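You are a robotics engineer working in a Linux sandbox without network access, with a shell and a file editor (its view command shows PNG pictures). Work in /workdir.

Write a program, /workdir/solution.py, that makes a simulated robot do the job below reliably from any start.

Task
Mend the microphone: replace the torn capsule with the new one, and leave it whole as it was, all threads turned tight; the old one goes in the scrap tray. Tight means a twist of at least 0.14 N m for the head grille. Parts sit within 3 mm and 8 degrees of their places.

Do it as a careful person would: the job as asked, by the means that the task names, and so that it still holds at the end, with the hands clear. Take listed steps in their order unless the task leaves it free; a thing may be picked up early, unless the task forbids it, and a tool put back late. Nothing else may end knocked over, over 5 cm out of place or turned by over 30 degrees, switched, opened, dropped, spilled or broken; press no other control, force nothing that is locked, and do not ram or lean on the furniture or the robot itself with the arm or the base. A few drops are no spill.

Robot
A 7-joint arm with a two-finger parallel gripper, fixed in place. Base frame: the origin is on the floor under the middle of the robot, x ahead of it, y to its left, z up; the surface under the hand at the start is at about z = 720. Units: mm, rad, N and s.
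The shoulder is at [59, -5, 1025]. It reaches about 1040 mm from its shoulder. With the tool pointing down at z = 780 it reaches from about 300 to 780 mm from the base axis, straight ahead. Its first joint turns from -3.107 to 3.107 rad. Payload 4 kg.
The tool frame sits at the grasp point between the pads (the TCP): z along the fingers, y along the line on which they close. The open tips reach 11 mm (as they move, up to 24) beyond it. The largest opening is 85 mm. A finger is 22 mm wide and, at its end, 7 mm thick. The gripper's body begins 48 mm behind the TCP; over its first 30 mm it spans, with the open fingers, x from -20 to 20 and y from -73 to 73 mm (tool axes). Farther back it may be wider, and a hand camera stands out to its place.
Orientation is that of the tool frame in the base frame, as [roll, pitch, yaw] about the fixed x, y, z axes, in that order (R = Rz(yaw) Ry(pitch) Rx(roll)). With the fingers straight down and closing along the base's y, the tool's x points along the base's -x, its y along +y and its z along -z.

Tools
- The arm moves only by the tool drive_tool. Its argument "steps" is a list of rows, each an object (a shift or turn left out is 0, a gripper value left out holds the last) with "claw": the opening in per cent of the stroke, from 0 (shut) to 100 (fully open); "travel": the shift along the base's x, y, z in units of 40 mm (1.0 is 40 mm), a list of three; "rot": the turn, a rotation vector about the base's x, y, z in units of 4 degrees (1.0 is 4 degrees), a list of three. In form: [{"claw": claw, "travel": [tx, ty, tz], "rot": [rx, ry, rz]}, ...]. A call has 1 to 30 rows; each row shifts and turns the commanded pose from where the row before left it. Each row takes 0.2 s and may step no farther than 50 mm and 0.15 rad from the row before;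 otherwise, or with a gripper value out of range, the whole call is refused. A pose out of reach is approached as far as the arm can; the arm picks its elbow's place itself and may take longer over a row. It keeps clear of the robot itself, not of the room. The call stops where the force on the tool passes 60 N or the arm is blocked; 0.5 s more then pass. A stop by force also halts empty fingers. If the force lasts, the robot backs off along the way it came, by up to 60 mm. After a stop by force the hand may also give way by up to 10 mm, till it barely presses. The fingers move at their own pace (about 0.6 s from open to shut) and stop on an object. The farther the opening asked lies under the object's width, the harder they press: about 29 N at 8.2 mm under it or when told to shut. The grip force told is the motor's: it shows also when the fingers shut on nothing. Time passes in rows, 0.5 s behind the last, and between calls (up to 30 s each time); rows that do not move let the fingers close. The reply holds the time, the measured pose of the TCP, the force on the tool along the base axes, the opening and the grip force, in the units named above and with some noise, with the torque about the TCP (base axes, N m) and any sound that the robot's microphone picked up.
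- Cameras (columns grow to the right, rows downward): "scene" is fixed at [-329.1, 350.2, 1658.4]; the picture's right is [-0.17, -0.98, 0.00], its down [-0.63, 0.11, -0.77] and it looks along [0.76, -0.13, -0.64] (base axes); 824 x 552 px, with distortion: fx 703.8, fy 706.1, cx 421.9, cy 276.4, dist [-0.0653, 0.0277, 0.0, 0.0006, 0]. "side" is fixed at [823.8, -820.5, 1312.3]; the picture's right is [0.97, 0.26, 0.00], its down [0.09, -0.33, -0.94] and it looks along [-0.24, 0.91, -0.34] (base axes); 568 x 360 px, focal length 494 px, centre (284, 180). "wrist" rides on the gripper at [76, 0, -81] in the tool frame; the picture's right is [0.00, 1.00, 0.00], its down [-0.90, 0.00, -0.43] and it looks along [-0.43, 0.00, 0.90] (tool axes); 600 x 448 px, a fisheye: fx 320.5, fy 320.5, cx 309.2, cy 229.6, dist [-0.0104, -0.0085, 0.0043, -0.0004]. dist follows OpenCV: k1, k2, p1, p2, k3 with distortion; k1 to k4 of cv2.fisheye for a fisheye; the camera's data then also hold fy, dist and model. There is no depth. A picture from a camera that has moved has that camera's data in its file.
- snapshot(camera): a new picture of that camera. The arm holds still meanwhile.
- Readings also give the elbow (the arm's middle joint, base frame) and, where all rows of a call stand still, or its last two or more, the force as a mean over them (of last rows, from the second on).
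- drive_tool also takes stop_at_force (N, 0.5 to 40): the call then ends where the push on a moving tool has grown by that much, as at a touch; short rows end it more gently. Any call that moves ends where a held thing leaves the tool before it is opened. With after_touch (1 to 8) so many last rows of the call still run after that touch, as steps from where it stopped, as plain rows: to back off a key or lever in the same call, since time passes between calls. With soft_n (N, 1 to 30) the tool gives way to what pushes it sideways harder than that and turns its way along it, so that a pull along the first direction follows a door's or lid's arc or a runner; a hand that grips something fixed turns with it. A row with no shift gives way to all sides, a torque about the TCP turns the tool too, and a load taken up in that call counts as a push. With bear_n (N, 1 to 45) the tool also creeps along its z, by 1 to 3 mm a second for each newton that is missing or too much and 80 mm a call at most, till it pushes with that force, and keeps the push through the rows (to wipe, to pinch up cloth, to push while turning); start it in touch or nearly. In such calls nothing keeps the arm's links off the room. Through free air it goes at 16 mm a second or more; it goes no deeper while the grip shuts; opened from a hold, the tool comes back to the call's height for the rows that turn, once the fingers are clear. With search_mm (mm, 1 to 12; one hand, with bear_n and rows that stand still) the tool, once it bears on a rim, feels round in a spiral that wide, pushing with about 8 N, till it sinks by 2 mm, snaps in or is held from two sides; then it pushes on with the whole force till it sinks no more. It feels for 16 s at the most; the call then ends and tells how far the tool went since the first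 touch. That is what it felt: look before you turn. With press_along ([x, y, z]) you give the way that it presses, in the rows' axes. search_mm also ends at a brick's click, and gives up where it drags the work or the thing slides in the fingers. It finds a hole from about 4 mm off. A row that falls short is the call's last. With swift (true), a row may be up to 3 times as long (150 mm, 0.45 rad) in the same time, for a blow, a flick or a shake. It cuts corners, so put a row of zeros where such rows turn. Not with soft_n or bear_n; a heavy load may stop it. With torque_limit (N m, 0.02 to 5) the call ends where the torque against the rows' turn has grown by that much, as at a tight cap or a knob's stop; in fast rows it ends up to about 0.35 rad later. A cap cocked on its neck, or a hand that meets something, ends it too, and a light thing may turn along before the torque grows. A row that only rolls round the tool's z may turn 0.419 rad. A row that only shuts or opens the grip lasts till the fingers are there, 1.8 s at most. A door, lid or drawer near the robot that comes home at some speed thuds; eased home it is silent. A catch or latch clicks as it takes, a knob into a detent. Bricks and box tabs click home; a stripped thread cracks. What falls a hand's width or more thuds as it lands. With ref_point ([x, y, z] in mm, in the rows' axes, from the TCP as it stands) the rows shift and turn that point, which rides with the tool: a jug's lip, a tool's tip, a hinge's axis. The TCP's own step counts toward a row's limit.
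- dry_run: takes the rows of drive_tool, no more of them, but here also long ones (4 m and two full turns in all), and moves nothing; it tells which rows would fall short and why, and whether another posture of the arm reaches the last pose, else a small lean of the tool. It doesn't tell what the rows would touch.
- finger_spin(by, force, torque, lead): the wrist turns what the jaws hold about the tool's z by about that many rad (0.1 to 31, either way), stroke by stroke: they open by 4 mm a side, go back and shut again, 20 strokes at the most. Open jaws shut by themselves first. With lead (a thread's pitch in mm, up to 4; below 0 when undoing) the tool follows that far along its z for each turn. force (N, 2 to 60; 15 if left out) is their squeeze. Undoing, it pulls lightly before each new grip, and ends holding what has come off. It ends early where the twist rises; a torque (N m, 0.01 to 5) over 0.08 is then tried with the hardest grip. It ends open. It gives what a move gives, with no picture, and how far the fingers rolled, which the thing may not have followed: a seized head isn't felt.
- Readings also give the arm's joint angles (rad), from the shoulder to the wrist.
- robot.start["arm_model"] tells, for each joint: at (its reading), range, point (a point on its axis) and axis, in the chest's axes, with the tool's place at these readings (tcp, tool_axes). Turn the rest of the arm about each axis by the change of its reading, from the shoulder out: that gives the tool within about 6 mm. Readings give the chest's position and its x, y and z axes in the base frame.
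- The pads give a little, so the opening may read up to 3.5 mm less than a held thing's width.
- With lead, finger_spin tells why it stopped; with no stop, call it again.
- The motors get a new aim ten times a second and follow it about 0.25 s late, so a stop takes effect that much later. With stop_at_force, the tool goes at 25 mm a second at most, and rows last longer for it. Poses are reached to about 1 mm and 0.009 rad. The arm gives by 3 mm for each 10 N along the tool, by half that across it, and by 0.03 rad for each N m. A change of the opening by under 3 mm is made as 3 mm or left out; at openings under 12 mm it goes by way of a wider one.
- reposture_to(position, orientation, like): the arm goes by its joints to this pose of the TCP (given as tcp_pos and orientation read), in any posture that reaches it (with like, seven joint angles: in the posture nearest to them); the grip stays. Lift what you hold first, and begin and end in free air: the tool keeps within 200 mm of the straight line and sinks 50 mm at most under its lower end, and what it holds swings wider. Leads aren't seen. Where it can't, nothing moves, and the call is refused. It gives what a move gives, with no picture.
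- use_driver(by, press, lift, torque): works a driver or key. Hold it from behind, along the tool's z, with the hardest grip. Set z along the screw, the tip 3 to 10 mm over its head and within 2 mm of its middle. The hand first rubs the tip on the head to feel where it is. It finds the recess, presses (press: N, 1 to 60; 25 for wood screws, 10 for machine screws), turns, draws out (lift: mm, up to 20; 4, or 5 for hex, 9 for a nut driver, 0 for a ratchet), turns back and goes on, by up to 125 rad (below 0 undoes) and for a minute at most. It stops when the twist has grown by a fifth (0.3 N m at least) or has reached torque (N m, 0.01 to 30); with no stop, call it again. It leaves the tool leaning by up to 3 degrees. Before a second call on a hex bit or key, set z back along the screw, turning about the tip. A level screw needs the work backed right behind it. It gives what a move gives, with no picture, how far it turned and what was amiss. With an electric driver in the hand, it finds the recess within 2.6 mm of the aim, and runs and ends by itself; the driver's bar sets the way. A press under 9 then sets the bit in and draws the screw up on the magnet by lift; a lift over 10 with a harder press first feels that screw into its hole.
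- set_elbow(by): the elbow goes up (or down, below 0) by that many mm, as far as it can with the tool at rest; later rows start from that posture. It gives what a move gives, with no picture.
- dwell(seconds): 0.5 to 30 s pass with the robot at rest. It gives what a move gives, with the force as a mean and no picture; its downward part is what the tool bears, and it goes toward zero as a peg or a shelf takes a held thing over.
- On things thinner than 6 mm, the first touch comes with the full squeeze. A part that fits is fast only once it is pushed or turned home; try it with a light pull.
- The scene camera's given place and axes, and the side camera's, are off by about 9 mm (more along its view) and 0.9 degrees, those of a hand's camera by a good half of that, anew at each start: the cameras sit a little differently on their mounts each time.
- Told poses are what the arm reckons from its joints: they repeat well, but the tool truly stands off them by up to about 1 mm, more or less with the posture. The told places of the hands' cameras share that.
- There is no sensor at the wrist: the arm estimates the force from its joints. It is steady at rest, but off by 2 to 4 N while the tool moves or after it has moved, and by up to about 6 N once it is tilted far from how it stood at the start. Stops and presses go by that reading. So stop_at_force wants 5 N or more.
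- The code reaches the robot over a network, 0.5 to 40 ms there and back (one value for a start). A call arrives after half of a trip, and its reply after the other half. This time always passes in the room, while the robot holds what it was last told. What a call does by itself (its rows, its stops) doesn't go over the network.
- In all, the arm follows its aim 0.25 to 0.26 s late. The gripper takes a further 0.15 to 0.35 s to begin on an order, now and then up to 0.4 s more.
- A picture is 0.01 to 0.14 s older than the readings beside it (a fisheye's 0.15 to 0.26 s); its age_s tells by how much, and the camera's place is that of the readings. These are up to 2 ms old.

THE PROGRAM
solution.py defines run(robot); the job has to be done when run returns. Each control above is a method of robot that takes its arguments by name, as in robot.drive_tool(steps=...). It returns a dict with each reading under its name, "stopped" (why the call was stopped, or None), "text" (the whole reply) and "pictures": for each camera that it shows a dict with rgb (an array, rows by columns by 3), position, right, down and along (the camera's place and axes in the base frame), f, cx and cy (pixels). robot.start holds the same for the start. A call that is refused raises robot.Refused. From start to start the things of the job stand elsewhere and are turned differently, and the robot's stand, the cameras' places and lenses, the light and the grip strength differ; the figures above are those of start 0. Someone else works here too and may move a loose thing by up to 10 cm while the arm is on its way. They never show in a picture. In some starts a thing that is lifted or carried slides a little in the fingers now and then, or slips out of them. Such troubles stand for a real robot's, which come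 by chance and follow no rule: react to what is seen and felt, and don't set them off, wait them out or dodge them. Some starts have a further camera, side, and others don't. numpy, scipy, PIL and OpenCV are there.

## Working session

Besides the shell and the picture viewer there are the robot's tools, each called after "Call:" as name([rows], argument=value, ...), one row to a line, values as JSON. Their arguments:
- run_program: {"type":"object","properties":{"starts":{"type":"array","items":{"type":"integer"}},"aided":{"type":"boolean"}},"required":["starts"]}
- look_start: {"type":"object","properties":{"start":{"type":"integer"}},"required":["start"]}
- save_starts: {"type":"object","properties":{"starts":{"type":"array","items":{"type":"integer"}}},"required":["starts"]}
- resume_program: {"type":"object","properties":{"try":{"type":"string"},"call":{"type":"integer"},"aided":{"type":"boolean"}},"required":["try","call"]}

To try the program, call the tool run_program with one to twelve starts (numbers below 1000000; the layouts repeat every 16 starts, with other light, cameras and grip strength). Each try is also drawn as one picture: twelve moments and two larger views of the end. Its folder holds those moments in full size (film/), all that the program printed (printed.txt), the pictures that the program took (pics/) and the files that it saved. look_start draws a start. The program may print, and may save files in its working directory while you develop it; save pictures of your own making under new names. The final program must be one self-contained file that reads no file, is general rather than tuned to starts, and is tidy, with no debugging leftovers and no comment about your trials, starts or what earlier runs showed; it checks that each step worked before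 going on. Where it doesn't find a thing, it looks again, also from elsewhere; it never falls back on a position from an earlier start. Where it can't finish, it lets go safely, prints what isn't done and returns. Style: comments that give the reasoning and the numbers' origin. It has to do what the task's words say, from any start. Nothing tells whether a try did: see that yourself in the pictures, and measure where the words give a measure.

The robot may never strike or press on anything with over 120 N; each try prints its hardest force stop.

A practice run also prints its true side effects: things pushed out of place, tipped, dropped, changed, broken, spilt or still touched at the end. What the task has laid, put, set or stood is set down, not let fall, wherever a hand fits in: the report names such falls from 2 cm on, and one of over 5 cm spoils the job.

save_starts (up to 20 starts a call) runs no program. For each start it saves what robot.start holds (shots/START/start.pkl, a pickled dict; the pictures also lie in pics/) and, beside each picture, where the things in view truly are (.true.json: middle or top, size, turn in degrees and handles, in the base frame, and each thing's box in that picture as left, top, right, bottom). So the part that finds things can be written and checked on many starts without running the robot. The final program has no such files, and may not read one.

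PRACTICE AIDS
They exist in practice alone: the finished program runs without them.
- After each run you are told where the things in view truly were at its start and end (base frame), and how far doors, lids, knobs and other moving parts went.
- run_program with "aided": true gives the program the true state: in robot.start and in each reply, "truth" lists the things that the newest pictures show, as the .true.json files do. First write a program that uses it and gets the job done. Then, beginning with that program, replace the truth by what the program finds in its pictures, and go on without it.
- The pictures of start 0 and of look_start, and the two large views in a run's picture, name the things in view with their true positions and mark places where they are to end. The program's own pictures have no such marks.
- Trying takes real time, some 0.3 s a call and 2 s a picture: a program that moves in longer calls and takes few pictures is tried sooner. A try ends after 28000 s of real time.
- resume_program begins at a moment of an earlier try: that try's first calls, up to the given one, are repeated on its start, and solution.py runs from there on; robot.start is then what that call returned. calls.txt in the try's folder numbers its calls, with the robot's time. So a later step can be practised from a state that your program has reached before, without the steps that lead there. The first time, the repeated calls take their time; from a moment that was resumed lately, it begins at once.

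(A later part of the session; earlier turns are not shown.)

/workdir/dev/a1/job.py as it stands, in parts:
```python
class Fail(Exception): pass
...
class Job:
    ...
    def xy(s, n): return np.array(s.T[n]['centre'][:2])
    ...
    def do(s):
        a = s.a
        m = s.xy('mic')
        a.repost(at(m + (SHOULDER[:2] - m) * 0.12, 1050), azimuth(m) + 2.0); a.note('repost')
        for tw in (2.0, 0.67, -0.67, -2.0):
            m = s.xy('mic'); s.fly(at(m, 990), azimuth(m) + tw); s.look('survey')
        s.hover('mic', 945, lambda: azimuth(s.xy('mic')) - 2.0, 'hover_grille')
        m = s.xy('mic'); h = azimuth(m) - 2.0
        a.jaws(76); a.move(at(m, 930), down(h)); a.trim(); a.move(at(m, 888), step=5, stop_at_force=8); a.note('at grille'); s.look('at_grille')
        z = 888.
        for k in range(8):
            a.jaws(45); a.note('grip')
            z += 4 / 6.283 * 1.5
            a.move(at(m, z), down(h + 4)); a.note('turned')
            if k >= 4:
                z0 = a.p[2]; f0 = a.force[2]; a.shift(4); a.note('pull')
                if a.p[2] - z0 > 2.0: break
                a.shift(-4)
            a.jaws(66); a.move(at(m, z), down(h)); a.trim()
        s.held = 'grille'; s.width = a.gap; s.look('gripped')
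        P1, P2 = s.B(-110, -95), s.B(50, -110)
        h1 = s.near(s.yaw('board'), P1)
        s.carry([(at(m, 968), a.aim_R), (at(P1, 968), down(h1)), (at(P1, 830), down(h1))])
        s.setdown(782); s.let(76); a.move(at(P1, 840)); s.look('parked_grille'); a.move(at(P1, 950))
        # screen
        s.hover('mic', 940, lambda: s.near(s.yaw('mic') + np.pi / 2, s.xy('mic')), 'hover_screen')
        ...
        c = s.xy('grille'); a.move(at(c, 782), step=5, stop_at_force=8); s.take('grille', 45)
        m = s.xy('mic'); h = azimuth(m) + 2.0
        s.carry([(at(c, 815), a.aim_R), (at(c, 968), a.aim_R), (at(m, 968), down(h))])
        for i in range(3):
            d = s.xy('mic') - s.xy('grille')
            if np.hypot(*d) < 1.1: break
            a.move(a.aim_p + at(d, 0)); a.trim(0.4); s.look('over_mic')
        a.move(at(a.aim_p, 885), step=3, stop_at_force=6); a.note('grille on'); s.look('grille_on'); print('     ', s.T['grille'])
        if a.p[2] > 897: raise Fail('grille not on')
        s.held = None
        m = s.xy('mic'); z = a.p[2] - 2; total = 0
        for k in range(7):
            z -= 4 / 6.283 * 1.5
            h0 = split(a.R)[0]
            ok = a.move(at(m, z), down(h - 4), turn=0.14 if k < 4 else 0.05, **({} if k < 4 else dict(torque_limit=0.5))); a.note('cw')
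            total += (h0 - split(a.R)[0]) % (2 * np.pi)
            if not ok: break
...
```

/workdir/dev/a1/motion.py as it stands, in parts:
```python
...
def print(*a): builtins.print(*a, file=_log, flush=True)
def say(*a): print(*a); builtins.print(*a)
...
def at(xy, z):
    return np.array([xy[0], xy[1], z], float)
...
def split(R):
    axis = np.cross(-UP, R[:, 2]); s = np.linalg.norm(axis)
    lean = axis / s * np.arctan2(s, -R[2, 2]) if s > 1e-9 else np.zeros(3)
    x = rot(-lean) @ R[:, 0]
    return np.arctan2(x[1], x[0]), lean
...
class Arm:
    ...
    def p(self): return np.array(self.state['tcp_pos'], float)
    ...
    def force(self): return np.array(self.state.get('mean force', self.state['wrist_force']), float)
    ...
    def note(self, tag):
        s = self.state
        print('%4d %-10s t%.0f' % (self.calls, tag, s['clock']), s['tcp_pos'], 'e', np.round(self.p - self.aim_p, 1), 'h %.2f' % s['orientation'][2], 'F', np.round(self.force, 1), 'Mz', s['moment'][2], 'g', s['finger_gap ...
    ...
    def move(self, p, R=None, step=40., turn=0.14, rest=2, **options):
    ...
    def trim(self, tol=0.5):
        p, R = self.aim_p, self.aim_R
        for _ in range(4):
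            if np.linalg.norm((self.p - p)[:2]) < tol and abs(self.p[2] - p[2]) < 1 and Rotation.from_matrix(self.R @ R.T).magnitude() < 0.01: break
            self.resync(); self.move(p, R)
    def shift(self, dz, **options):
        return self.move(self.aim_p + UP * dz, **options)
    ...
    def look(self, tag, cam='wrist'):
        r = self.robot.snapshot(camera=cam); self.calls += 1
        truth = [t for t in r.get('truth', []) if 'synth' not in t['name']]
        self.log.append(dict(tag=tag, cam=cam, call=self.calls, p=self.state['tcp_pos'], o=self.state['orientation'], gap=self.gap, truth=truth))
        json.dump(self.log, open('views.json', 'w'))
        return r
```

```bash
cd /workdir; grep -E "pull|cw|total|turned|grille on" runs/022_start6/log.txt | cut -c1-150;  grep -E "pull|cw|total" runs/022_start3/log.txt | cut -c1-150; python3 - <<'EOF'
s=open('dev/a1/job.py').read()
s=s.replace("        m = s.xy('mic')\n        a.repost","        m = s.xy('grille'); s.T.setdefault('mic', s.T['grille'])\n        a.repost")
open('dev/a1/job.py','w').write(s)
EOF
cat dev/a1/motion.py dev/a1/job.py > solution.py
```

```text
  19 turned     t33 [638.1, 130.8, 889.1] e [0.1 0.8 0.1] h 2.23 F [-1.1  2.7  2.6] Mz 0.03 g 54.4 q3 -0.16 q7 1.94  
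  28 turned     t54 [638.5, 130.4, 890.9] e [0.5 0.4 1. ] h 2.23 F [-1.6  1.9  2.6] Mz 0.02 g 52.9 q3 -0.15 q7 1.93  
  37 turned     t76 [638.0, 130.8, 891.7] e [0.  0.8 0.8] h 2.22 F [0.8 3.7 1.1] Mz -0.13 g 54.0 q3 -0.15 q7 1.92  
  43 turned     t94 [638.2, 130.7, 891.4] e [ 0.2  0.7 -0.4] h 2.22 F [1.7 2.  1.6] Mz 0.1 g 54.0 q3 -0.16 q7 1.92  
  50 turned     t114 [637.7, 130.3, 892.6] e [-0.3  0.3 -0.2] h 2.22 F [0.5 2.4 1.7] Mz 0.15 g 52.9 q3 -0.15 q7 1.93  
  51 pull       t115 [637.5, 130.3, 895.4] e [-0.5  0.3 -1.4] h 2.22 F [ 1.   1.4 -3. ] Mz -0.01 g 52.9 q3 -0.15 q7 1.93  
  96 pulled     t170 [637.7, 129.3, 902.5] e [-0.3  0.3 -0.5] h 0.78 F [ 0.4  1.4 -3.6] Mz 0.15 g 31.4 q3 0.13 q7 0.63  
 203 grille on  t304 [638.4, 130.5, 893.0] e [0. 0. 0.] h 2.22 F [2.2 1.9 0.3] Mz 0.05 g 52.9 q3 -0.20 q7 1.90 stopped in row 27: the force on the too
 206 cw         t312 [638.7, 129.8, 892.1] e [0.7 0.8 2.1] h -1.77 F [3.4 5.5 2.6] Mz 0.15 g 52.9 q3 0.74 q7 -1.63  
 213 cw         t331 [638.6, 130.6, 889.5] e [0.6 1.6 0.4] h -1.77 F [ 1.2  6.2 -0.6] Mz 0.1 g 54.0 q3 0.73 q7 -1.63  
 219 cw         t350 [638.7, 130.4, 889.6] e [0.7 1.4 1.5] h -1.78 F [ 0.5  5.1 -1.1] Mz 0.22 g 54.0 q3 0.74 q7 -1.64  
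 228 cw         t372 [638.5, 130.3, 887.3] e [0.5 1.3 0.1] h -1.78 F [ 1.4  4.9 -0.2] Mz 0.2 g 52.9 q3 0.72 q7 -1.65  
 234 cw         t397 [638.7, 129.4, 887.7] e [0. 0. 0.] h -0.67 F [-0.4  3.  -1. ] Mz -0.04 g 54.4 q3 0.45 q7 -0.65 stopped in row 30: the torque grew
total 18.878001500001602
  53 pull       t115 [567.5, 200.1, 894.7] e [-0.5  0.1 -2.1] h 2.38 F [-2.2  0.5 -0.5] Mz -0.1 g 54.4 q3 -0.25 q7 1.87  
  65 pull       t140 [568.0, 200.3, 896.6] e [ 0.   0.3 -1.1] h 2.38 F [ 0.  -1.8  2.3] Mz -0.07 g 54.0 q3 -0.25 q7 1.87  
 111 pulled     t198 [568.0, 200.1, 903.4] e [0.  0.1 0.4] h 0.79 F [ 0.7 -2.7  2.2] Mz -0.16 g 31.7 q3 0.03 q7 0.43  
 233 cw         t351 [568.1, 200.1, 892.0] e [0.1 0.1 1.8] h -1.63 F [-0.1 -5.9  6.5] Mz 0.13 g 54.0 q3 0.66 q7 -1.64  
 240 cw         t372 [567.9, 200.5, 889.5] e [-0.1  0.5  0.2] h -1.62 F [ 0.1  0.2 -1.1] Mz -0.19 g 54.4 q3 0.65 q7 -1.64  
 246 cw         t391 [567.9, 200.5, 889.4] e [-0.1  0.5  1.1] h -1.62 F [-0.  -2.1  0.8] Mz -0.12 g 52.7 q3 0.65 q7 -1.64  
 253 cw         t411 [568.0, 200.6, 887.1] e [ 0.   0.6 -0.3] h -1.63 F [-1.7 -0.2  2.9] Mz -0.01 g 54.0 q3 0.65 q7 -1.65  
 261 cw         t438 [567.8, 200.5, 887.1] e [0. 0. 0.] h -0.66 F [-0.2 -0.2  2.3] Mz -0.07 g 52.7 q3 0.41 q7 -0.81 stopped in row 3: the torque grew 
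total 19.042030926644518
```

Call:
run_program(starts=[2,4,5,7,8,9], aided=true)

```text
start 2: the program ran to its end; ended at 421 s after 248 calls; force stops 0; side effects: none; picture: runs/023_start2/film.png
truly, at the start (base frame, mm): capsule middle [794.0, 73.0, 761.0], turned -45.0 degrees; head grille middle [709.0, 200.0, 875.0], turned -45.0 degrees; scrap tray top [610.0, 363.0, 736.0], turned -45.0 degrees
truly, at the end (base frame, mm): capsule middle [709.0, 200.0, 873.0], turned -45.0 degrees; head grille middle [709.0, 200.0, 875.0], turned 25.0 degrees; torn capsule middle [612.0, 362.0, 759.0], turned -135.0 degrees; scrap tray top [611.0, 363.0, 736.0], turned -45.0 degrees; announcer microphone middle [709.0, 200.0, 795.0], turned -45.0 degrees; blue work board middle [688.0, 179.0, 733.0], turned -45.0 degrees; scrap tray middle [611.0, 363.0, 743.0], turned -45.0 degrees; microphone leaflet middle [950.0, 311.0, 853.0], turned -45.0 degrees
DONE

start 4: the program ran to its end; ended at 420 s after 250 calls; force stops 0; side effects: none; picture: runs/023_start4/film.png
truly, at the start (base frame, mm): capsule middle [759.0, -33.0, 761.0], turned -45.0 degrees; head grille middle [674.0, 94.0, 875.0], turned -45.0 degrees; scrap tray top [575.0, 257.0, 736.0], turned -45.0 degrees
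truly, at the end (base frame, mm): capsule middle [675.0, 94.0, 873.0], turned -45.0 degrees; head grille middle [675.0, 94.0, 875.0], turned 23.0 degrees; torn capsule middle [576.0, 258.0, 759.0], turned -135.0 degrees; scrap tray top [575.0, 257.0, 736.0], turned -45.0 degrees; announcer microphone middle [675.0, 94.0, 795.0], turned -45.0 degrees; blue work board middle [653.0, 73.0, 733.0], turned -45.0 degrees; scrap tray middle [575.0, 257.0, 743.0], turned -45.0 degrees; microphone leaflet middle [951.0, 239.0, 853.0], turned -52.0 degrees
DONE

start 5: the program ran to its end; ended at 422 s after 248 calls; force stops 0; side effects: none; picture: runs/023_start5/film.png
truly, at the start (base frame, mm): capsule middle [463.0, -460.0, 761.0], turned -90.0 degrees; head grille middle [493.0, -310.0, 875.0], turned -90.0 degrees; scrap tray top [538.0, -125.0, 736.0], turned -90.0 degrees
truly, at the end (base frame, mm): capsule middle [494.0, -310.0, 873.0], turned -90.0 degrees; head grille middle [494.0, -310.0, 875.0], turned -156.0 degrees; torn capsule middle [539.0, -125.0, 759.0], turned -180.0 degrees; scrap tray top [538.0, -125.0, 736.0], turned -90.0 degrees; announcer microphone middle [494.0, -310.0, 795.0], turned -90.0 degrees; blue work board middle [463.0, -310.0, 733.0], turned -90.0 degrees; scrap tray middle [538.0, -125.0, 743.0], turned -90.0 degrees; microphone leaflet middle [817.0, -315.0, 853.0], turned -98.0 degrees
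DONE

start 7: the program ran to its end; ended at 422 s after 250 calls; force stops 0; side effects: none; picture: runs/023_start7/film.png
truly, at the start (base frame, mm): capsule middle [723.0, 73.0, 761.0], turned -45.0 degrees; head grille middle [638.0, 200.0, 875.0], turned -45.0 degrees; scrap tray top [539.0, 363.0, 736.0], turned -45.0 degrees
truly, at the end (base frame, mm): capsule middle [638.0, 200.0, 873.0], turned -45.0 degrees; head grille middle [638.0, 200.0, 875.0], turned 25.0 degrees; torn capsule middle [538.0, 360.0, 759.0], turned -135.0 degrees; scrap tray top [540.0, 363.0, 736.0], turned -45.0 degrees; announcer microphone middle [638.0, 200.0, 795.0], turned -45.0 degrees; blue work board middle [617.0, 179.0, 733.0], turned -45.0 degrees; scrap tray middle [540.0, 363.0, 743.0], turned -45.0 degrees; microphone leaflet middle [782.0, 424.0, 853.0], turned -45.0 degrees
     MOVED torn [540.0, 362.0, 759.0] -135.0 -> [538.0, 360.0, 759.0] -135.0 0
     MOVED screen [575.0, 65.0, 758.0] -135.0 -> [635.0, -2.0, 759.0] -133.0 0
DONE

start 8: the program ran to its end; ended at 414 s after 250 calls; force stops 0; side effects: none; picture: runs/023_start8/film.png
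truly, at the start (base frame, mm): capsule middle [688.0, 179.0, 761.0], turned -45.0 degrees; head grille middle [603.0, 306.0, 875.0], turned -45.0 degrees; scrap tray top [504.0, 469.0, 736.0], turned -45.0 degrees; announcer microphone middle [603.0, 306.0, 795.0], turned -45.0 degrees
truly, at the end (base frame, mm): capsule middle [604.0, 306.0, 873.0], turned -45.0 degrees; head grille middle [604.0, 306.0, 875.0], turned 19.0 degrees; torn capsule middle [506.0, 470.0, 759.0], turned 45.0 degrees; scrap tray top [505.0, 469.0, 736.0], turned -45.0 degrees; announcer microphone middle [604.0, 306.0, 795.0], turned -45.0 degrees; blue work board middle [582.0, 285.0, 733.0], turned -45.0 degrees; scrap tray middle [505.0, 469.0, 743.0], turned -45.0 degrees; microphone leaflet middle [844.0, 457.0, 853.0], turned -49.0 degrees
DONE

start 9: the program ran to its end; ended at 405 s after 243 calls; force stops 0; side effects: none; picture: runs/023_start9/film.png
truly, at the start (base frame, mm): capsule middle [723.0, 214.0, 761.0], turned -45.0 degrees; head grille middle [638.0, 342.0, 875.0], turned -45.0 degrees; scrap tray top [539.0, 504.0, 736.0], turned -45.0 degrees
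truly, at the end (base frame, mm): capsule middle [638.0, 342.0, 873.0], turned -45.0 degrees; head grille middle [638.0, 342.0, 875.0], turned 20.0 degrees; torn capsule middle [541.0, 504.0, 759.0], turned 45.0 degrees; scrap tray top [539.0, 504.0, 736.0], turned -45.0 degrees; announcer microphone middle [638.0, 342.0, 795.0], turned -45.0 degrees; blue work board middle [617.0, 320.0, 733.0], turned -45.0 degrees; scrap tray middle [539.0, 504.0, 743.0], turned -45.0 degrees; microphone leaflet middle [819.0, 583.0, 853.0], turned -54.0 degrees
     MOVED screen [575.0, 207.0, 758.0] -135.0 -> [620.0, 133.0, 758.0] -135.0 0
DONE
```

```bash
cd /workdir; cat > dev/a1/ana.py <<'EOF'
import sys,re,json
import numpy as np
for d in sys.argv[1:]:
    L=open(d+'/log.txt').read().split('\n')
    prev=None;out=[]
    for i,l in enumerate(L):
        m=re.match(r'\s+in hand (\S+) (\S+) \[(.*?)\] tilt (\d+) yaw-h (\S+) gap (\S+)',l)
        if m:
            v=np.array(m[3].split(),float)
            if m[1]=='gripped': prev=(v,int(m[4]),int(m[5]))
            elif prev and (np.abs(v-prev[0]).max()>1.9 or int(m[4])>2 or abs(int(m[5])-prev[2])>2): out.append(l.strip()+'  (was %s)'%(prev,))
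        if 'FAIL' in l or 'sound' in l: out.append(l[:200])
    V=json.load(open(d+'/views.json')); last={}
    for v in V:
        for t in v['truth']:
            if 'centre' in t and t['name']!='microphone leaflet':
                o=last.get(t['name'])
                if o and t['foot_top_z'][0]<740 and o[0]['foot_top_z'][0]<740 and np.hypot(*(np.array(o[0]['centre'][:2])-t['centre'][:2]))>5: out.append('moved %s %s->%s between %s and %s'%(t['name'],o[0]['centre'],t['centre'],o[1],(v['tag'],v['call'])))
                last[t['name']]=(t,(v['tag'],v['call']))
    print(d); [print('   ',o) for o in out]
EOF
python3 dev/a1/ana.py runs/022_start3 runs/022_start6 runs/023_*
```

```text
runs/022_start3
runs/022_start6
    in hand carry torn [ 2.3  1.  15.4] tilt 0 yaw-h -90 gap 31.4  (was (array([ 0.2,  0.6, 16.2]), 0, -90))
    in hand before_set torn [ 2.3  1.  15.9] tilt 0 yaw-h -90 gap 31.4  (was (array([ 0.2,  0.6, 16.2]), 0, -90))
    in hand set torn [ 2.3  0.6 15.4] tilt 0 yaw-h -90 gap 31.4  (was (array([ 0.2,  0.6, 16.2]), 0, -90))
    in hand carry grille [-0.8 -1.1 13.8] tilt 0 yaw-h -105 gap 52.9  (was (array([-0.4,  0.9, 14.2]), 0, -106))
    in hand grille_on grille [-0.9 -1.2 14. ] tilt 0 yaw-h -105 gap 52.9  (was (array([-0.4,  0.9, 14.2]), 0, -106))
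runs/023_start2
    in hand carry torn [ 1.   0.4 18.1] tilt 0 yaw-h -90 gap 31.7  (was (array([ 0.4,  0. , 16.2]), 0, -90))
    in hand carry new [-1.3  0.4 16. ] tilt 4 yaw-h -90 gap 31.7  (was (array([-1.2, -0.3, 16.4]), 0, -90))
    in hand carry grille [ 2.4 -0.5 13.9] tilt 0 yaw-h -106 gap 52.7  (was (array([ 1.5,  0.4, 13. ]), 0, -110))
    in hand over_mic grille [ 2.2  0.5 13.4] tilt 1 yaw-h -106 gap 52.7  (was (array([ 1.5,  0.4, 13. ]), 0, -110))
    in hand grille_on grille [ 2.  -0.3 13.6] tilt 0 yaw-h -106 gap 52.7  (was (array([ 1.5,  0.4, 13. ]), 0, -110))
runs/023_start4
runs/023_start5
runs/023_start7
    in hand carry grille [-1.3  0.5 14.5] tilt 0 yaw-h -108 gap 53.2  (was (array([-1.6,  0.1, 14. ]), 0, -112))
    in hand carry grille [-2.1 -0.2 14.4] tilt 0 yaw-h -108 gap 53.2  (was (array([-1.6,  0.1, 14. ]), 0, -112))
    in hand before_set grille [-2.1 -0.2 14.6] tilt 0 yaw-h -108 gap 53.2  (was (array([-1.6,  0.1, 14. ]), 0, -112))
    in hand set grille [-1.3 -0.2 15. ] tilt 0 yaw-h -108 gap 53.2  (was (array([-1.6,  0.1, 14. ]), 0, -112))
    in hand carry torn [ 0.5  0.8 14.2] tilt 6 yaw-h -90 gap 31.6  (was (array([ 0.5, -0.2, 15.6]), 0, -90))
    in hand carry torn [ 0.5  1.  14.6] tilt 6 yaw-h -90 gap 31.6  (was (array([ 0.5, -0.2, 15.6]), 0, -90))
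    in hand before_set torn [ 0.7  0.4 14.6] tilt 6 yaw-h -90 gap 31.6  (was (array([ 0.5, -0.2, 15.6]), 0, -90))
    in hand set torn [ 0.5  0.8 14.6] tilt 6 yaw-h -90 gap 31.6  (was (array([ 0.5, -0.2, 15.6]), 0, -90))
    moved pop screen [575.0, 65.0, 758.0]->[635.0, -2.0, 759.0] between ('high_screen', 166) and ('hover_parked_screen', 169)
runs/023_start8
    in hand over_mic grille [ 0.4  0.9 13.5] tilt 0 yaw-h -125 gap 54.1  (was (array([ 0.5, -1.3, 14.3]), 0, -125))
runs/023_start9
    moved pop screen [575.0, 207.0, 758.0]->[620.0, 133.0, 758.0] between ('high_screen', 155) and ('hover_parked_screen', 158)
```

Call:
run_program(starts=[10,11,12,13,14,15,16,17], aided=true)

```text
start 10: the program ran to its end; ended at 111 s after 54 calls; force stops 0; side effects: none; picture: runs/024_start10/film.png
truly, at the start (base frame, mm): capsule middle [759.0, 38.0, 761.0], turned -45.0 degrees; head grille middle [674.0, 165.0, 875.0], turned -45.0 degrees; scrap tray top [575.0, 328.0, 736.0], turned -45.0 degrees
truly, at the end (base frame, mm): capsule middle [759.0, 38.0, 761.0], turned -45.0 degrees; head grille middle [674.0, 165.0, 879.0], turned 27.0 degrees; scrap tray top [575.0, 328.0, 736.0], turned -45.0 degrees; announcer microphone middle [674.0, 165.0, 795.0], turned -45.0 degrees; blue work board middle [653.0, 144.0, 733.0], turned -45.0 degrees; scrap tray middle [575.0, 328.0, 743.0], turned -45.0 degrees; microphone leaflet middle [900.0, 330.0, 853.0], turned -42.0 degrees
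FAIL stopped in carry
{'name': 'head grille', 'centre': [674.0, 165.0, 879.0], 'size': [55.0, 55.0, 73.0], 'yaw': 27.0, 'tilt': 0, 'foot_top_z': [843.0, 916.0]}

start 11: the program ran to its end; ended at 405 s after 242 calls; force stops 0; side effects: none; picture: runs/024_start11/film.png
truly, at the start (base frame, mm): capsule middle [653.0, 73.0, 761.0], turned -45.0 degrees; head grille middle [568.0, 200.0, 875.0], turned -45.0 degrees; scrap tray top [469.0, 363.0, 736.0], turned -45.0 degrees; announcer microphone middle [568.0, 200.0, 795.0], turned -45.0 degrees; blue work board middle [547.0, 179.0, 733.0], turned -45.0 degrees
truly, at the end (base frame, mm): capsule middle [568.0, 200.0, 873.0], turned -46.0 degrees; head grille middle [568.0, 200.0, 875.0], turned 19.0 degrees; torn capsule middle [469.0, 364.0, 759.0], turned -135.0 degrees; scrap tray top [469.0, 363.0, 736.0], turned -45.0 degrees; announcer microphone middle [568.0, 200.0, 795.0], turned -46.0 degrees; blue work board middle [547.0, 179.0, 733.0], turned -45.0 degrees; scrap tray middle [469.0, 363.0, 743.0], turned -45.0 degrees; microphone leaflet middle [826.0, 411.0, 853.0], turned -31.0 degrees
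DONE

start 12: the program ran to its end; ended at 311 s after 212 calls; force stops 0; side effects: mic grille is still touched; picture: runs/024_start12/film.png
truly, at the start (base frame, mm): capsule middle [688.0, 108.0, 761.0], turned -45.0 degrees; head grille middle [603.0, 236.0, 875.0], turned -45.0 degrees; scrap tray top [504.0, 398.0, 736.0], turned -45.0 degrees; announcer microphone middle [603.0, 236.0, 795.0], turned -45.0 degrees; blue work board middle [582.0, 214.0, 733.0], turned -45.0 degrees
truly, at the end (base frame, mm): capsule middle [603.0, 236.0, 873.0], turned -45.0 degrees; head grille middle [603.0, 237.0, 885.0], turned 27.0 degrees; torn capsule middle [505.0, 399.0, 759.0], turned -135.0 degrees; scrap tray top [505.0, 398.0, 736.0], turned -45.0 degrees; announcer microphone middle [603.0, 236.0, 795.0], turned -45.0 degrees; blue work board middle [582.0, 214.0, 733.0], turned -45.0 degrees; scrap tray middle [505.0, 399.0, 743.0], turned -45.0 degrees; microphone leaflet middle [864.0, 397.0, 853.0], turned -41.0 degrees; red synthesiser plug middle [923.0, -16.0, 727.0], turned -45.0 degrees
FAIL grille not on
{'name': 'head grille', 'centre': [603.0, 237.0, 885.0], 'size': [55.0, 55.0, 73.0], 'yaw': 27.0, 'tilt': 1, 'foot_top_z': [849.0, 922.0]}

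start 13: the program ran to its end; ended at 411 s after 253 calls; force stops 0; side effects: none; picture: runs/024_start13/film.png
truly, at the start (base frame, mm): capsule middle [759.0, 108.0, 761.0], turned -45.0 degrees; head grille middle [674.0, 236.0, 875.0], turned -45.0 degrees; scrap tray top [575.0, 398.0, 736.0], turned -45.0 degrees
truly, at the end (base frame, mm): capsule middle [674.0, 236.0, 873.0], turned -45.0 degrees; head grille middle [674.0, 236.0, 875.0], turned 19.0 degrees; torn capsule middle [576.0, 398.0, 759.0], turned -135.0 degrees; scrap tray top [575.0, 399.0, 736.0], turned -45.0 degrees; announcer microphone middle [674.0, 236.0, 795.0], turned -45.0 degrees; blue work board middle [653.0, 214.0, 733.0], turned -45.0 degrees; scrap tray middle [575.0, 399.0, 743.0], turned -45.0 degrees; microphone leaflet middle [856.0, 468.0, 853.0], turned -42.0 degrees
DONE

start 14: the program ran to its end; ended at 427 s after 256 calls; force stops 0; side effects: none; picture: runs/024_start14/film.png
truly, at the start (base frame, mm): capsule middle [723.0, 144.0, 761.0], turned -45.0 degrees; head grille middle [639.0, 271.0, 875.0], turned -45.0 degrees; scrap tray top [540.0, 433.0, 736.0], turned -45.0 degrees
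truly, at the end (base frame, mm): capsule middle [639.0, 271.0, 873.0], turned -47.0 degrees; head grille middle [639.0, 271.0, 875.0], turned 20.0 degrees; torn capsule middle [545.0, 435.0, 759.0], turned -135.0 degrees; scrap tray top [540.0, 434.0, 736.0], turned -45.0 degrees; announcer microphone middle [639.0, 271.0, 795.0], turned -47.0 degrees; blue work board middle [618.0, 250.0, 733.0], turned -45.0 degrees; scrap tray middle [540.0, 434.0, 743.0], turned -45.0 degrees; microphone leaflet middle [894.0, 457.0, 853.0], turned -48.0 degrees
     MOVED torn [543.0, 433.0, 759.0] -135.0 -> [545.0, 435.0, 759.0] -135.0 0
DONE

start 15: the program ran to its end; ended at 415 s after 244 calls; force stops 0; side effects: none; picture: runs/024_start15/film.png
truly, at the start (base frame, mm): capsule middle [688.0, 38.0, 761.0], turned -45.0 degrees; head grille middle [603.0, 165.0, 875.0], turned -45.0 degrees; scrap tray top [504.0, 327.0, 736.0], turned -45.0 degrees; announcer microphone middle [603.0, 165.0, 795.0], turned -45.0 degrees; blue work board middle [582.0, 144.0, 733.0], turned -45.0 degrees
truly, at the end (base frame, mm): capsule middle [603.0, 165.0, 873.0], turned -45.0 degrees; head grille middle [603.0, 165.0, 875.0], turned 22.0 degrees; torn capsule middle [505.0, 328.0, 759.0], turned -135.0 degrees; scrap tray top [504.0, 328.0, 736.0], turned -45.0 degrees; announcer microphone middle [603.0, 165.0, 795.0], turned -45.0 degrees; blue work board middle [582.0, 144.0, 733.0], turned -45.0 degrees; scrap tray middle [504.0, 328.0, 743.0], turned -45.0 degrees; microphone leaflet middle [786.0, 401.0, 853.0], turned -55.0 degrees
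DONE

start 16: the program ran to its end; ended at 415 s after 244 calls; force stops 0; side effects: none; picture: runs/024_start16/film.png
truly, at the start (base frame, mm): capsule middle [653.0, 73.0, 761.0], turned -45.0 degrees; head grille middle [568.0, 200.0, 875.0], turned -45.0 degrees; scrap tray top [469.0, 363.0, 736.0], turned -45.0 degrees
truly, at the end (base frame, mm): capsule middle [568.0, 200.0, 873.0], turned -46.0 degrees; head grille middle [568.0, 200.0, 875.0], turned 23.0 degrees; torn capsule middle [471.0, 362.0, 759.0], turned -135.0 degrees; scrap tray top [469.0, 363.0, 736.0], turned -45.0 degrees; announcer microphone middle [568.0, 200.0, 795.0], turned -46.0 degrees; blue work board middle [547.0, 179.0, 733.0], turned -45.0 degrees; scrap tray middle [469.0, 363.0, 743.0], turned -45.0 degrees; microphone leaflet middle [721.0, 433.0, 853.0], turned -38.0 degrees
DONE

start 17: the program ran to its end; ended at 419 s after 253 calls; force stops 0; side effects: none; picture: runs/024_start17/film.png
truly, at the start (base frame, mm): capsule middle [617.0, 108.0, 761.0], turned -45.0 degrees; head grille middle [532.0, 235.0, 875.0], turned -45.0 degrees; scrap tray top [433.0, 398.0, 736.0], turned -45.0 degrees; announcer microphone middle [532.0, 235.0, 795.0], turned -45.0 degrees
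truly, at the end (base frame, mm): capsule middle [533.0, 236.0, 873.0], turned -45.0 degrees; head grille middle [533.0, 236.0, 875.0], turned 15.0 degrees; torn capsule middle [434.0, 399.0, 759.0], turned 45.0 degrees; scrap tray top [434.0, 398.0, 736.0], turned -45.0 degrees; announcer microphone middle [533.0, 236.0, 795.0], turned -45.0 degrees; blue work board middle [511.0, 214.0, 733.0], turned -45.0 degrees; scrap tray middle [434.0, 398.0, 743.0], turned -45.0 degrees; microphone leaflet middle [781.0, 438.0, 853.0], turned -60.0 degrees
DONE
```

```bash
cd /workdir; python3 dev/a1/ana.py runs/024_* | cut -c1-140; tail -7 runs/024_start10/log.txt | cut -c1-260; tail -12 runs/024_start12/log.txt | cut -c1-200
```

```text
runs/024_start10
    in hand lost grille [ 0.1 -0.5 88.4] tilt 0 yaw-h -103 gap 45.1  (was (array([ 0.2,  0.7, 12.9]), 0, -108))
    in hand lost grille [ 0.1 -0.5 88.4] tilt 0 yaw-h -103 gap 45.1  (was (array([ 0.2,  0.7, 12.9]), 0, -108))
    FAIL stopped in carry
runs/024_start11
runs/024_start12
    in hand carry grille [ 0.4 -0.4 14.1] tilt 0 yaw-h -112 gap 53.6  (was (array([ 0.1, -0.1, 13.5]), 0, -117))
    in hand carry grille [ 0.5 -0.3 13.9] tilt 0 yaw-h -112 gap 53.6  (was (array([ 0.1, -0.1, 13.5]), 0, -117))
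    in hand before_set grille [ 0.7  1.  14. ] tilt 0 yaw-h -112 gap 53.6  (was (array([ 0.1, -0.1, 13.5]), 0, -117))
    in hand set grille [ 1.3  0.1 13.3] tilt 0 yaw-h -112 gap 53.6  (was (array([ 0.1, -0.1, 13.5]), 0, -117))
    FAIL grille not on
runs/024_start13
    in hand carry new [ 0.   0.1 15.6] tilt 3 yaw-h -90 gap 31.6  (was (array([-0.2, -0.5, 15.9]), 0, -90))
runs/024_start14
    in hand carry grille [ 1.1 -0.5 13.7] tilt 0 yaw-h -117 gap 54.5  (was (array([-1.1,  0.1, 14.3]), 0, -117))
    in hand set grille [ 1.2 -0.  14.4] tilt 0 yaw-h -117 gap 54.5  (was (array([-1.1,  0.1, 14.3]), 0, -117))
    in hand carry torn [ 0.  -0.9 14.5] tilt 6 yaw-h -90 gap 31.6  (was (array([-0.1,  0.6, 16.5]), 0, -90))
    in hand carry torn [ 1.  -1.6 14.5] tilt 7 yaw-h -90 gap 31.6  (was (array([-0.1,  0.6, 16.5]), 0, -90))
    in hand before_set torn [ 0.9 -1.5 14.9] tilt 7 yaw-h -90 gap 31.6  (was (array([-0.1,  0.6, 16.5]), 0, -90))
    in hand set torn [ 0.9 -0.9 15.1] tilt 7 yaw-h -90 gap 31.6  (was (array([-0.1,  0.6, 16.5]), 0, -90))
    in hand over_mic grille [-2.1  0.9 14.5] tilt 1 yaw-h -118 gap 54.5  (was (array([-0.2, -0.7, 13.9]), 0, -117))
    in hand over_mic grille [-2.6  0.8 15.1] tilt 0 yaw-h -118 gap 54.5  (was (array([-0.2, -0.7, 13.9]), 0, -117))
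runs/024_start15
runs/024_start16
    in hand carry grille [-0.1  0.1 12.4] tilt 0 yaw-h -112 gap 54.1  (was (array([-0.6, -0.4, 13. ]), 0, -115))
    in hand before_set grille [ 0.4 -0.  13. ] tilt 0 yaw-h -112 gap 54.1  (was (array([-0.6, -0.4, 13. ]), 0, -115))
    in hand set grille [ 0.2 -0.4 12.8] tilt 0 yaw-h -112 gap 54.1  (was (array([-0.6, -0.4, 13. ]), 0, -115))
runs/024_start17
    in hand carry grille [-0.6 -0.3 14.1] tilt 0 yaw-h -124 gap 54.4  (was (array([-0.6,  0.8, 13.7]), 0, -120))
    in hand before_set grille [-0.4  0.4 14.1] tilt 0 yaw-h -124 gap 54.4  (was (array([-0.6,  0.8, 13.7]), 0, -120))
    in hand set grille [-1.  -0.1 13.6] tilt 0 yaw-h -124 gap 54.4  (was (array([-0.6,  0.8, 13.7]), 0, -120))
  50 pull       t110 [673.6, 164.3, 894.9] e [-0.4 -0.7 -1.9] h 2.25 F [-1.6 -0.3 -0.5] Mz 0.06 g 53.2 q3 0.13 q7 2.05  
     in hand gripped grille [ 0.2  0.7 12.9] tilt 0 yaw-h -108 gap 53.2
  52 STOP       t111 [674.0, 164.6, 967.4] e [ 0.  -0.4 -0.6] h 2.26 F [-1.3 -0.5  1.5] Mz -0.03 g 45.1 q3 0.12 q7 2.05 stopped in row 4: the held thing left the tool; the commanded pose is now the measured one 
     in hand lost grille [ 0.1 -0.5 88.4] tilt 0 yaw-h -103 gap 45.1
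     in hand lost grille [ 0.1 -0.5 88.4] tilt 0 yaw-h -103 gap 45.1
FAIL stopped in carry
{'name': 'head grille', 'centre': [674.0, 165.0, 879.0], 'size': [55.0, 55.0, 73.0], 'yaw': 27.0, 'tilt': 0, 'foot_top_z': [843.0, 916.0]}
     in hand gripped grille [-0.3  0.3 13.8] tilt 0 yaw-h -111 gap 53.6
     in hand carry grille [-0.9  0.5 14. ] tilt 0 yaw-h -111 gap 53.6
     in hand carry grille [-1.1 -0.7 14.6] tilt 0 yaw-h -111 gap 53.6
     in hand carry grille [-0.7  0.4 14.5] tilt 0 yaw-h -112 gap 53.6
     in hand over_mic grille [-0.8 -0.  14.6] tilt 0 yaw-h -111 gap 53.6
     in hand over_mic grille [-0.1 -0.3 14.1] tilt 1 yaw-h -111 gap 53.6
 211 STOP       t311 [603.2, 237.5, 899.8] e [ 0.2  0.5 14.8] h 2.41 F [ 1.2 -0.1 -1.1] Mz 0.12 g 53.6 q3 -0.23 q7 1.90 stopped in row 25: the force on the tool changed by as much as was asked; the co
 211 grille on  t311 [603.2, 237.5, 899.8] e [0. 0. 0.] h 2.41 F [ 1.2 -0.1 -1.1] Mz 0.12 g 53.6 q3 -0.23 q7 1.90 stopped in row 25: the force on the tool changed by as much as was asked; the commande
     in hand grille_on grille [-0.3 -0.6 14.8] tilt 1 yaw-h -111 gap 53.6
      {'name': 'head grille', 'centre': [603.0, 237.0, 885.0], 'size': [55.0, 55.0, 73.0], 'yaw': 27.0, 'tilt': 1, 'foot_top_z': [849.0, 922.0]}
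FAIL grille not on
{'name': 'head grille', 'centre': [603.0, 237.0, 885.0], 'size': [55.0, 55.0, 73.0], 'yaw': 27.0, 'tilt': 1, 'foot_top_z': [849.0, 922.0]}
```

```bash
cd /workdir; head -14 runs/024_start10/log.txt | cut -c1-130; for d in runs/02[34]_*; do echo $d $(grep -E " pull " $d/log.txt | sed -E 's/.*e \[(.*)\] h.*F \[(.*)\] Mz.*/\1 | \2;/' | awk '{print $3, $7}' | tr '\n' ' ') $(grep total $d/log.txt); done; tail -6 runs/024_start10/calls.txt
```

```text
   1 repost     t2 [600.2, 144.6, 1049.8] e [0. 0. 0.] h 2.26 F [-0.3 -0.2 -0.1] Mz 0.04 g 85.0 q3 0.28 q7 2.11  
  15 at grille  t21 [674.3, 164.8, 887.8] e [ 0.3 -0.2 -0.2] h -1.74 F [0.3 0.4 0.8] Mz 0.07 g 75.9 q3 0.91 q7 -1.63  
  17 grip       t23 [674.3, 164.7, 888.1] e [ 0.3 -0.3  0.1] h -1.74 F [0.  0.4 1.1] Mz 0.06 g 53.9 q3 0.91 q7 -1.63  
  19 turned     t30 [673.9, 164.4, 889.2] e [-0.1 -0.6  0.2] h 2.26 F [-1.4 -1.3  3.7] Mz 0.02 g 53.9 q3 0.12 q7 2.06  
  25 grip       t43 [673.9, 164.7, 889.0] e [-0.1 -0.3  0. ] h -1.74 F [-1.1  1.2 -0.3] Mz 0.1 g 52.8 q3 0.93 q7 -1.62  
  27 turned     t50 [674.0, 164.6, 889.8] e [ 0.  -0.4 -0.1] h 2.26 F [-0.2 -0.7  1.6] Mz -0.03 g 52.8 q3 0.12 q7 2.05  
  32 grip       t62 [673.9, 164.2, 889.5] e [-0.1 -0.8 -0.4] h -1.74 F [ 0.3 -0.8  0.4] Mz 0.04 g 54.2 q3 0.93 q7 -1.62  
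  34 turned     t69 [673.7, 164.8, 890.5] e [-0.3 -0.2 -0.4] h 2.26 F [-1.5  0.5  1.6] Mz 0.0 g 54.2 q3 0.11 q7 2.05  
  39 grip       t82 [674.2, 165.4, 890.5] e [ 0.2  0.4 -0.4] h -1.74 F [-0.4  0.3  1.1] Mz 0.0 g 53.9 q3 0.93 q7 -1.62  
  41 turned     t89 [674.8, 163.9, 891.2] e [ 0.8 -1.1 -0.6] h 2.27 F [ 0.1 -1.8  1.7] Mz -0.06 g 53.9 q3 0.14 q7 2.07  
  47 grip       t102 [674.0, 164.6, 891.7] e [ 0.  -0.4 -0.1] h -1.74 F [ 0.  -0.1 -0.4] Mz 0.02 g 53.2 q3 0.92 q7 -1.63  
  49 turned     t109 [673.6, 164.3, 892.3] e [-0.4 -0.7 -0.5] h 2.26 F [-1.3 -0.3  2.8] Mz 0.09 g 53.2 q3 0.13 q7 2.06  
  50 pull       t110 [673.6, 164.3, 894.9] e [-0.4 -0.7 -1.9] h 2.25 F [-1.6 -0.3 -0.5] Mz 0.06 g 53.2 q3 0.13 q7 2.05  
     in hand gripped grille [ 0.2  0.7 12.9] tilt 0 yaw-h -108 gap 53.2
runs/023_start2 -0.7 1.1; total 19.740023185604933
runs/023_start4 -1.2 -0.5; total 18.87100909267951
runs/023_start5 -2.3 -3. -1. -2.1; total 18.862011463306374
runs/023_start7 -0.8 -0.8; total 18.88101603762391
runs/023_start8 -0.8 -1.2; total 18.980964999064863
runs/023_start9 -2.7 -1.6; total 18.968997703690647
runs/024_start10 -1.9 -0.5;
runs/024_start11 -1.7 -1.4; total 18.862004370602328
runs/024_start12 -1.3 -1.7;
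runs/024_start13 -2.4 -1.7; total 18.856999796328754
runs/024_start14 -0.5 -2.4; total 18.879990018335
runs/024_start15 -1.4 -1.3; total 18.869004888990677
runs/024_start16 -1.8 -0.1; total 18.869988481485063
runs/024_start17 -1.1 -0.6; total 18.9590001853159
49 109.0 s drive_tool
50 110.1 s drive_tool
51 110.1 s snapshot
52 111.2 s drive_tool
53 111.2 s snapshot
54 111.2 s snapshot
```

```bash
cd /workdir; python3 - <<'EOF'
s=open('dev/a1/job.py').read()
s=s.replace("""            if k >= 4:
                z0 = a.p[2]; f0 = a.force[2]; a.shift(4); a.note('pull')
                if a.p[2] - z0 > 2.0: break
                a.shift(-4)""","""            if k >= 5:
                ok = a.shift(9, step=3, stop_at_force=7); a.note('pull')
                if ok: break
                s.look('pullstop'); say('pull stopped', s.T['grille'])""")
s=s.replace("""        if a.p[2] > 897: raise Fail('grille not on')""","""        c0 = a.p
        for k in range(6):
            if a.p[2] < 897: break
            a.shift(4); a.move(at(c0[:2] + 1.2 * np.array([np.cos(k * 2.09 + (k > 2) * 1.05), np.sin(k * 2.09 + (k > 2) * 1.05)]), a.aim_p[2])); a.trim(0.4)
            a.move(at(a.aim_p, 885), step=3, stop_at_force=6); a.note('retry'); say('grille retry', k, a.p - c0)
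        if a.p[2] > 897: raise Fail('grille not on')""")
open('dev/a1/job.py','w').write(s)
EOF
cat dev/a1/motion.py dev/a1/job.py > solution.py
```

```text
(no output)
```

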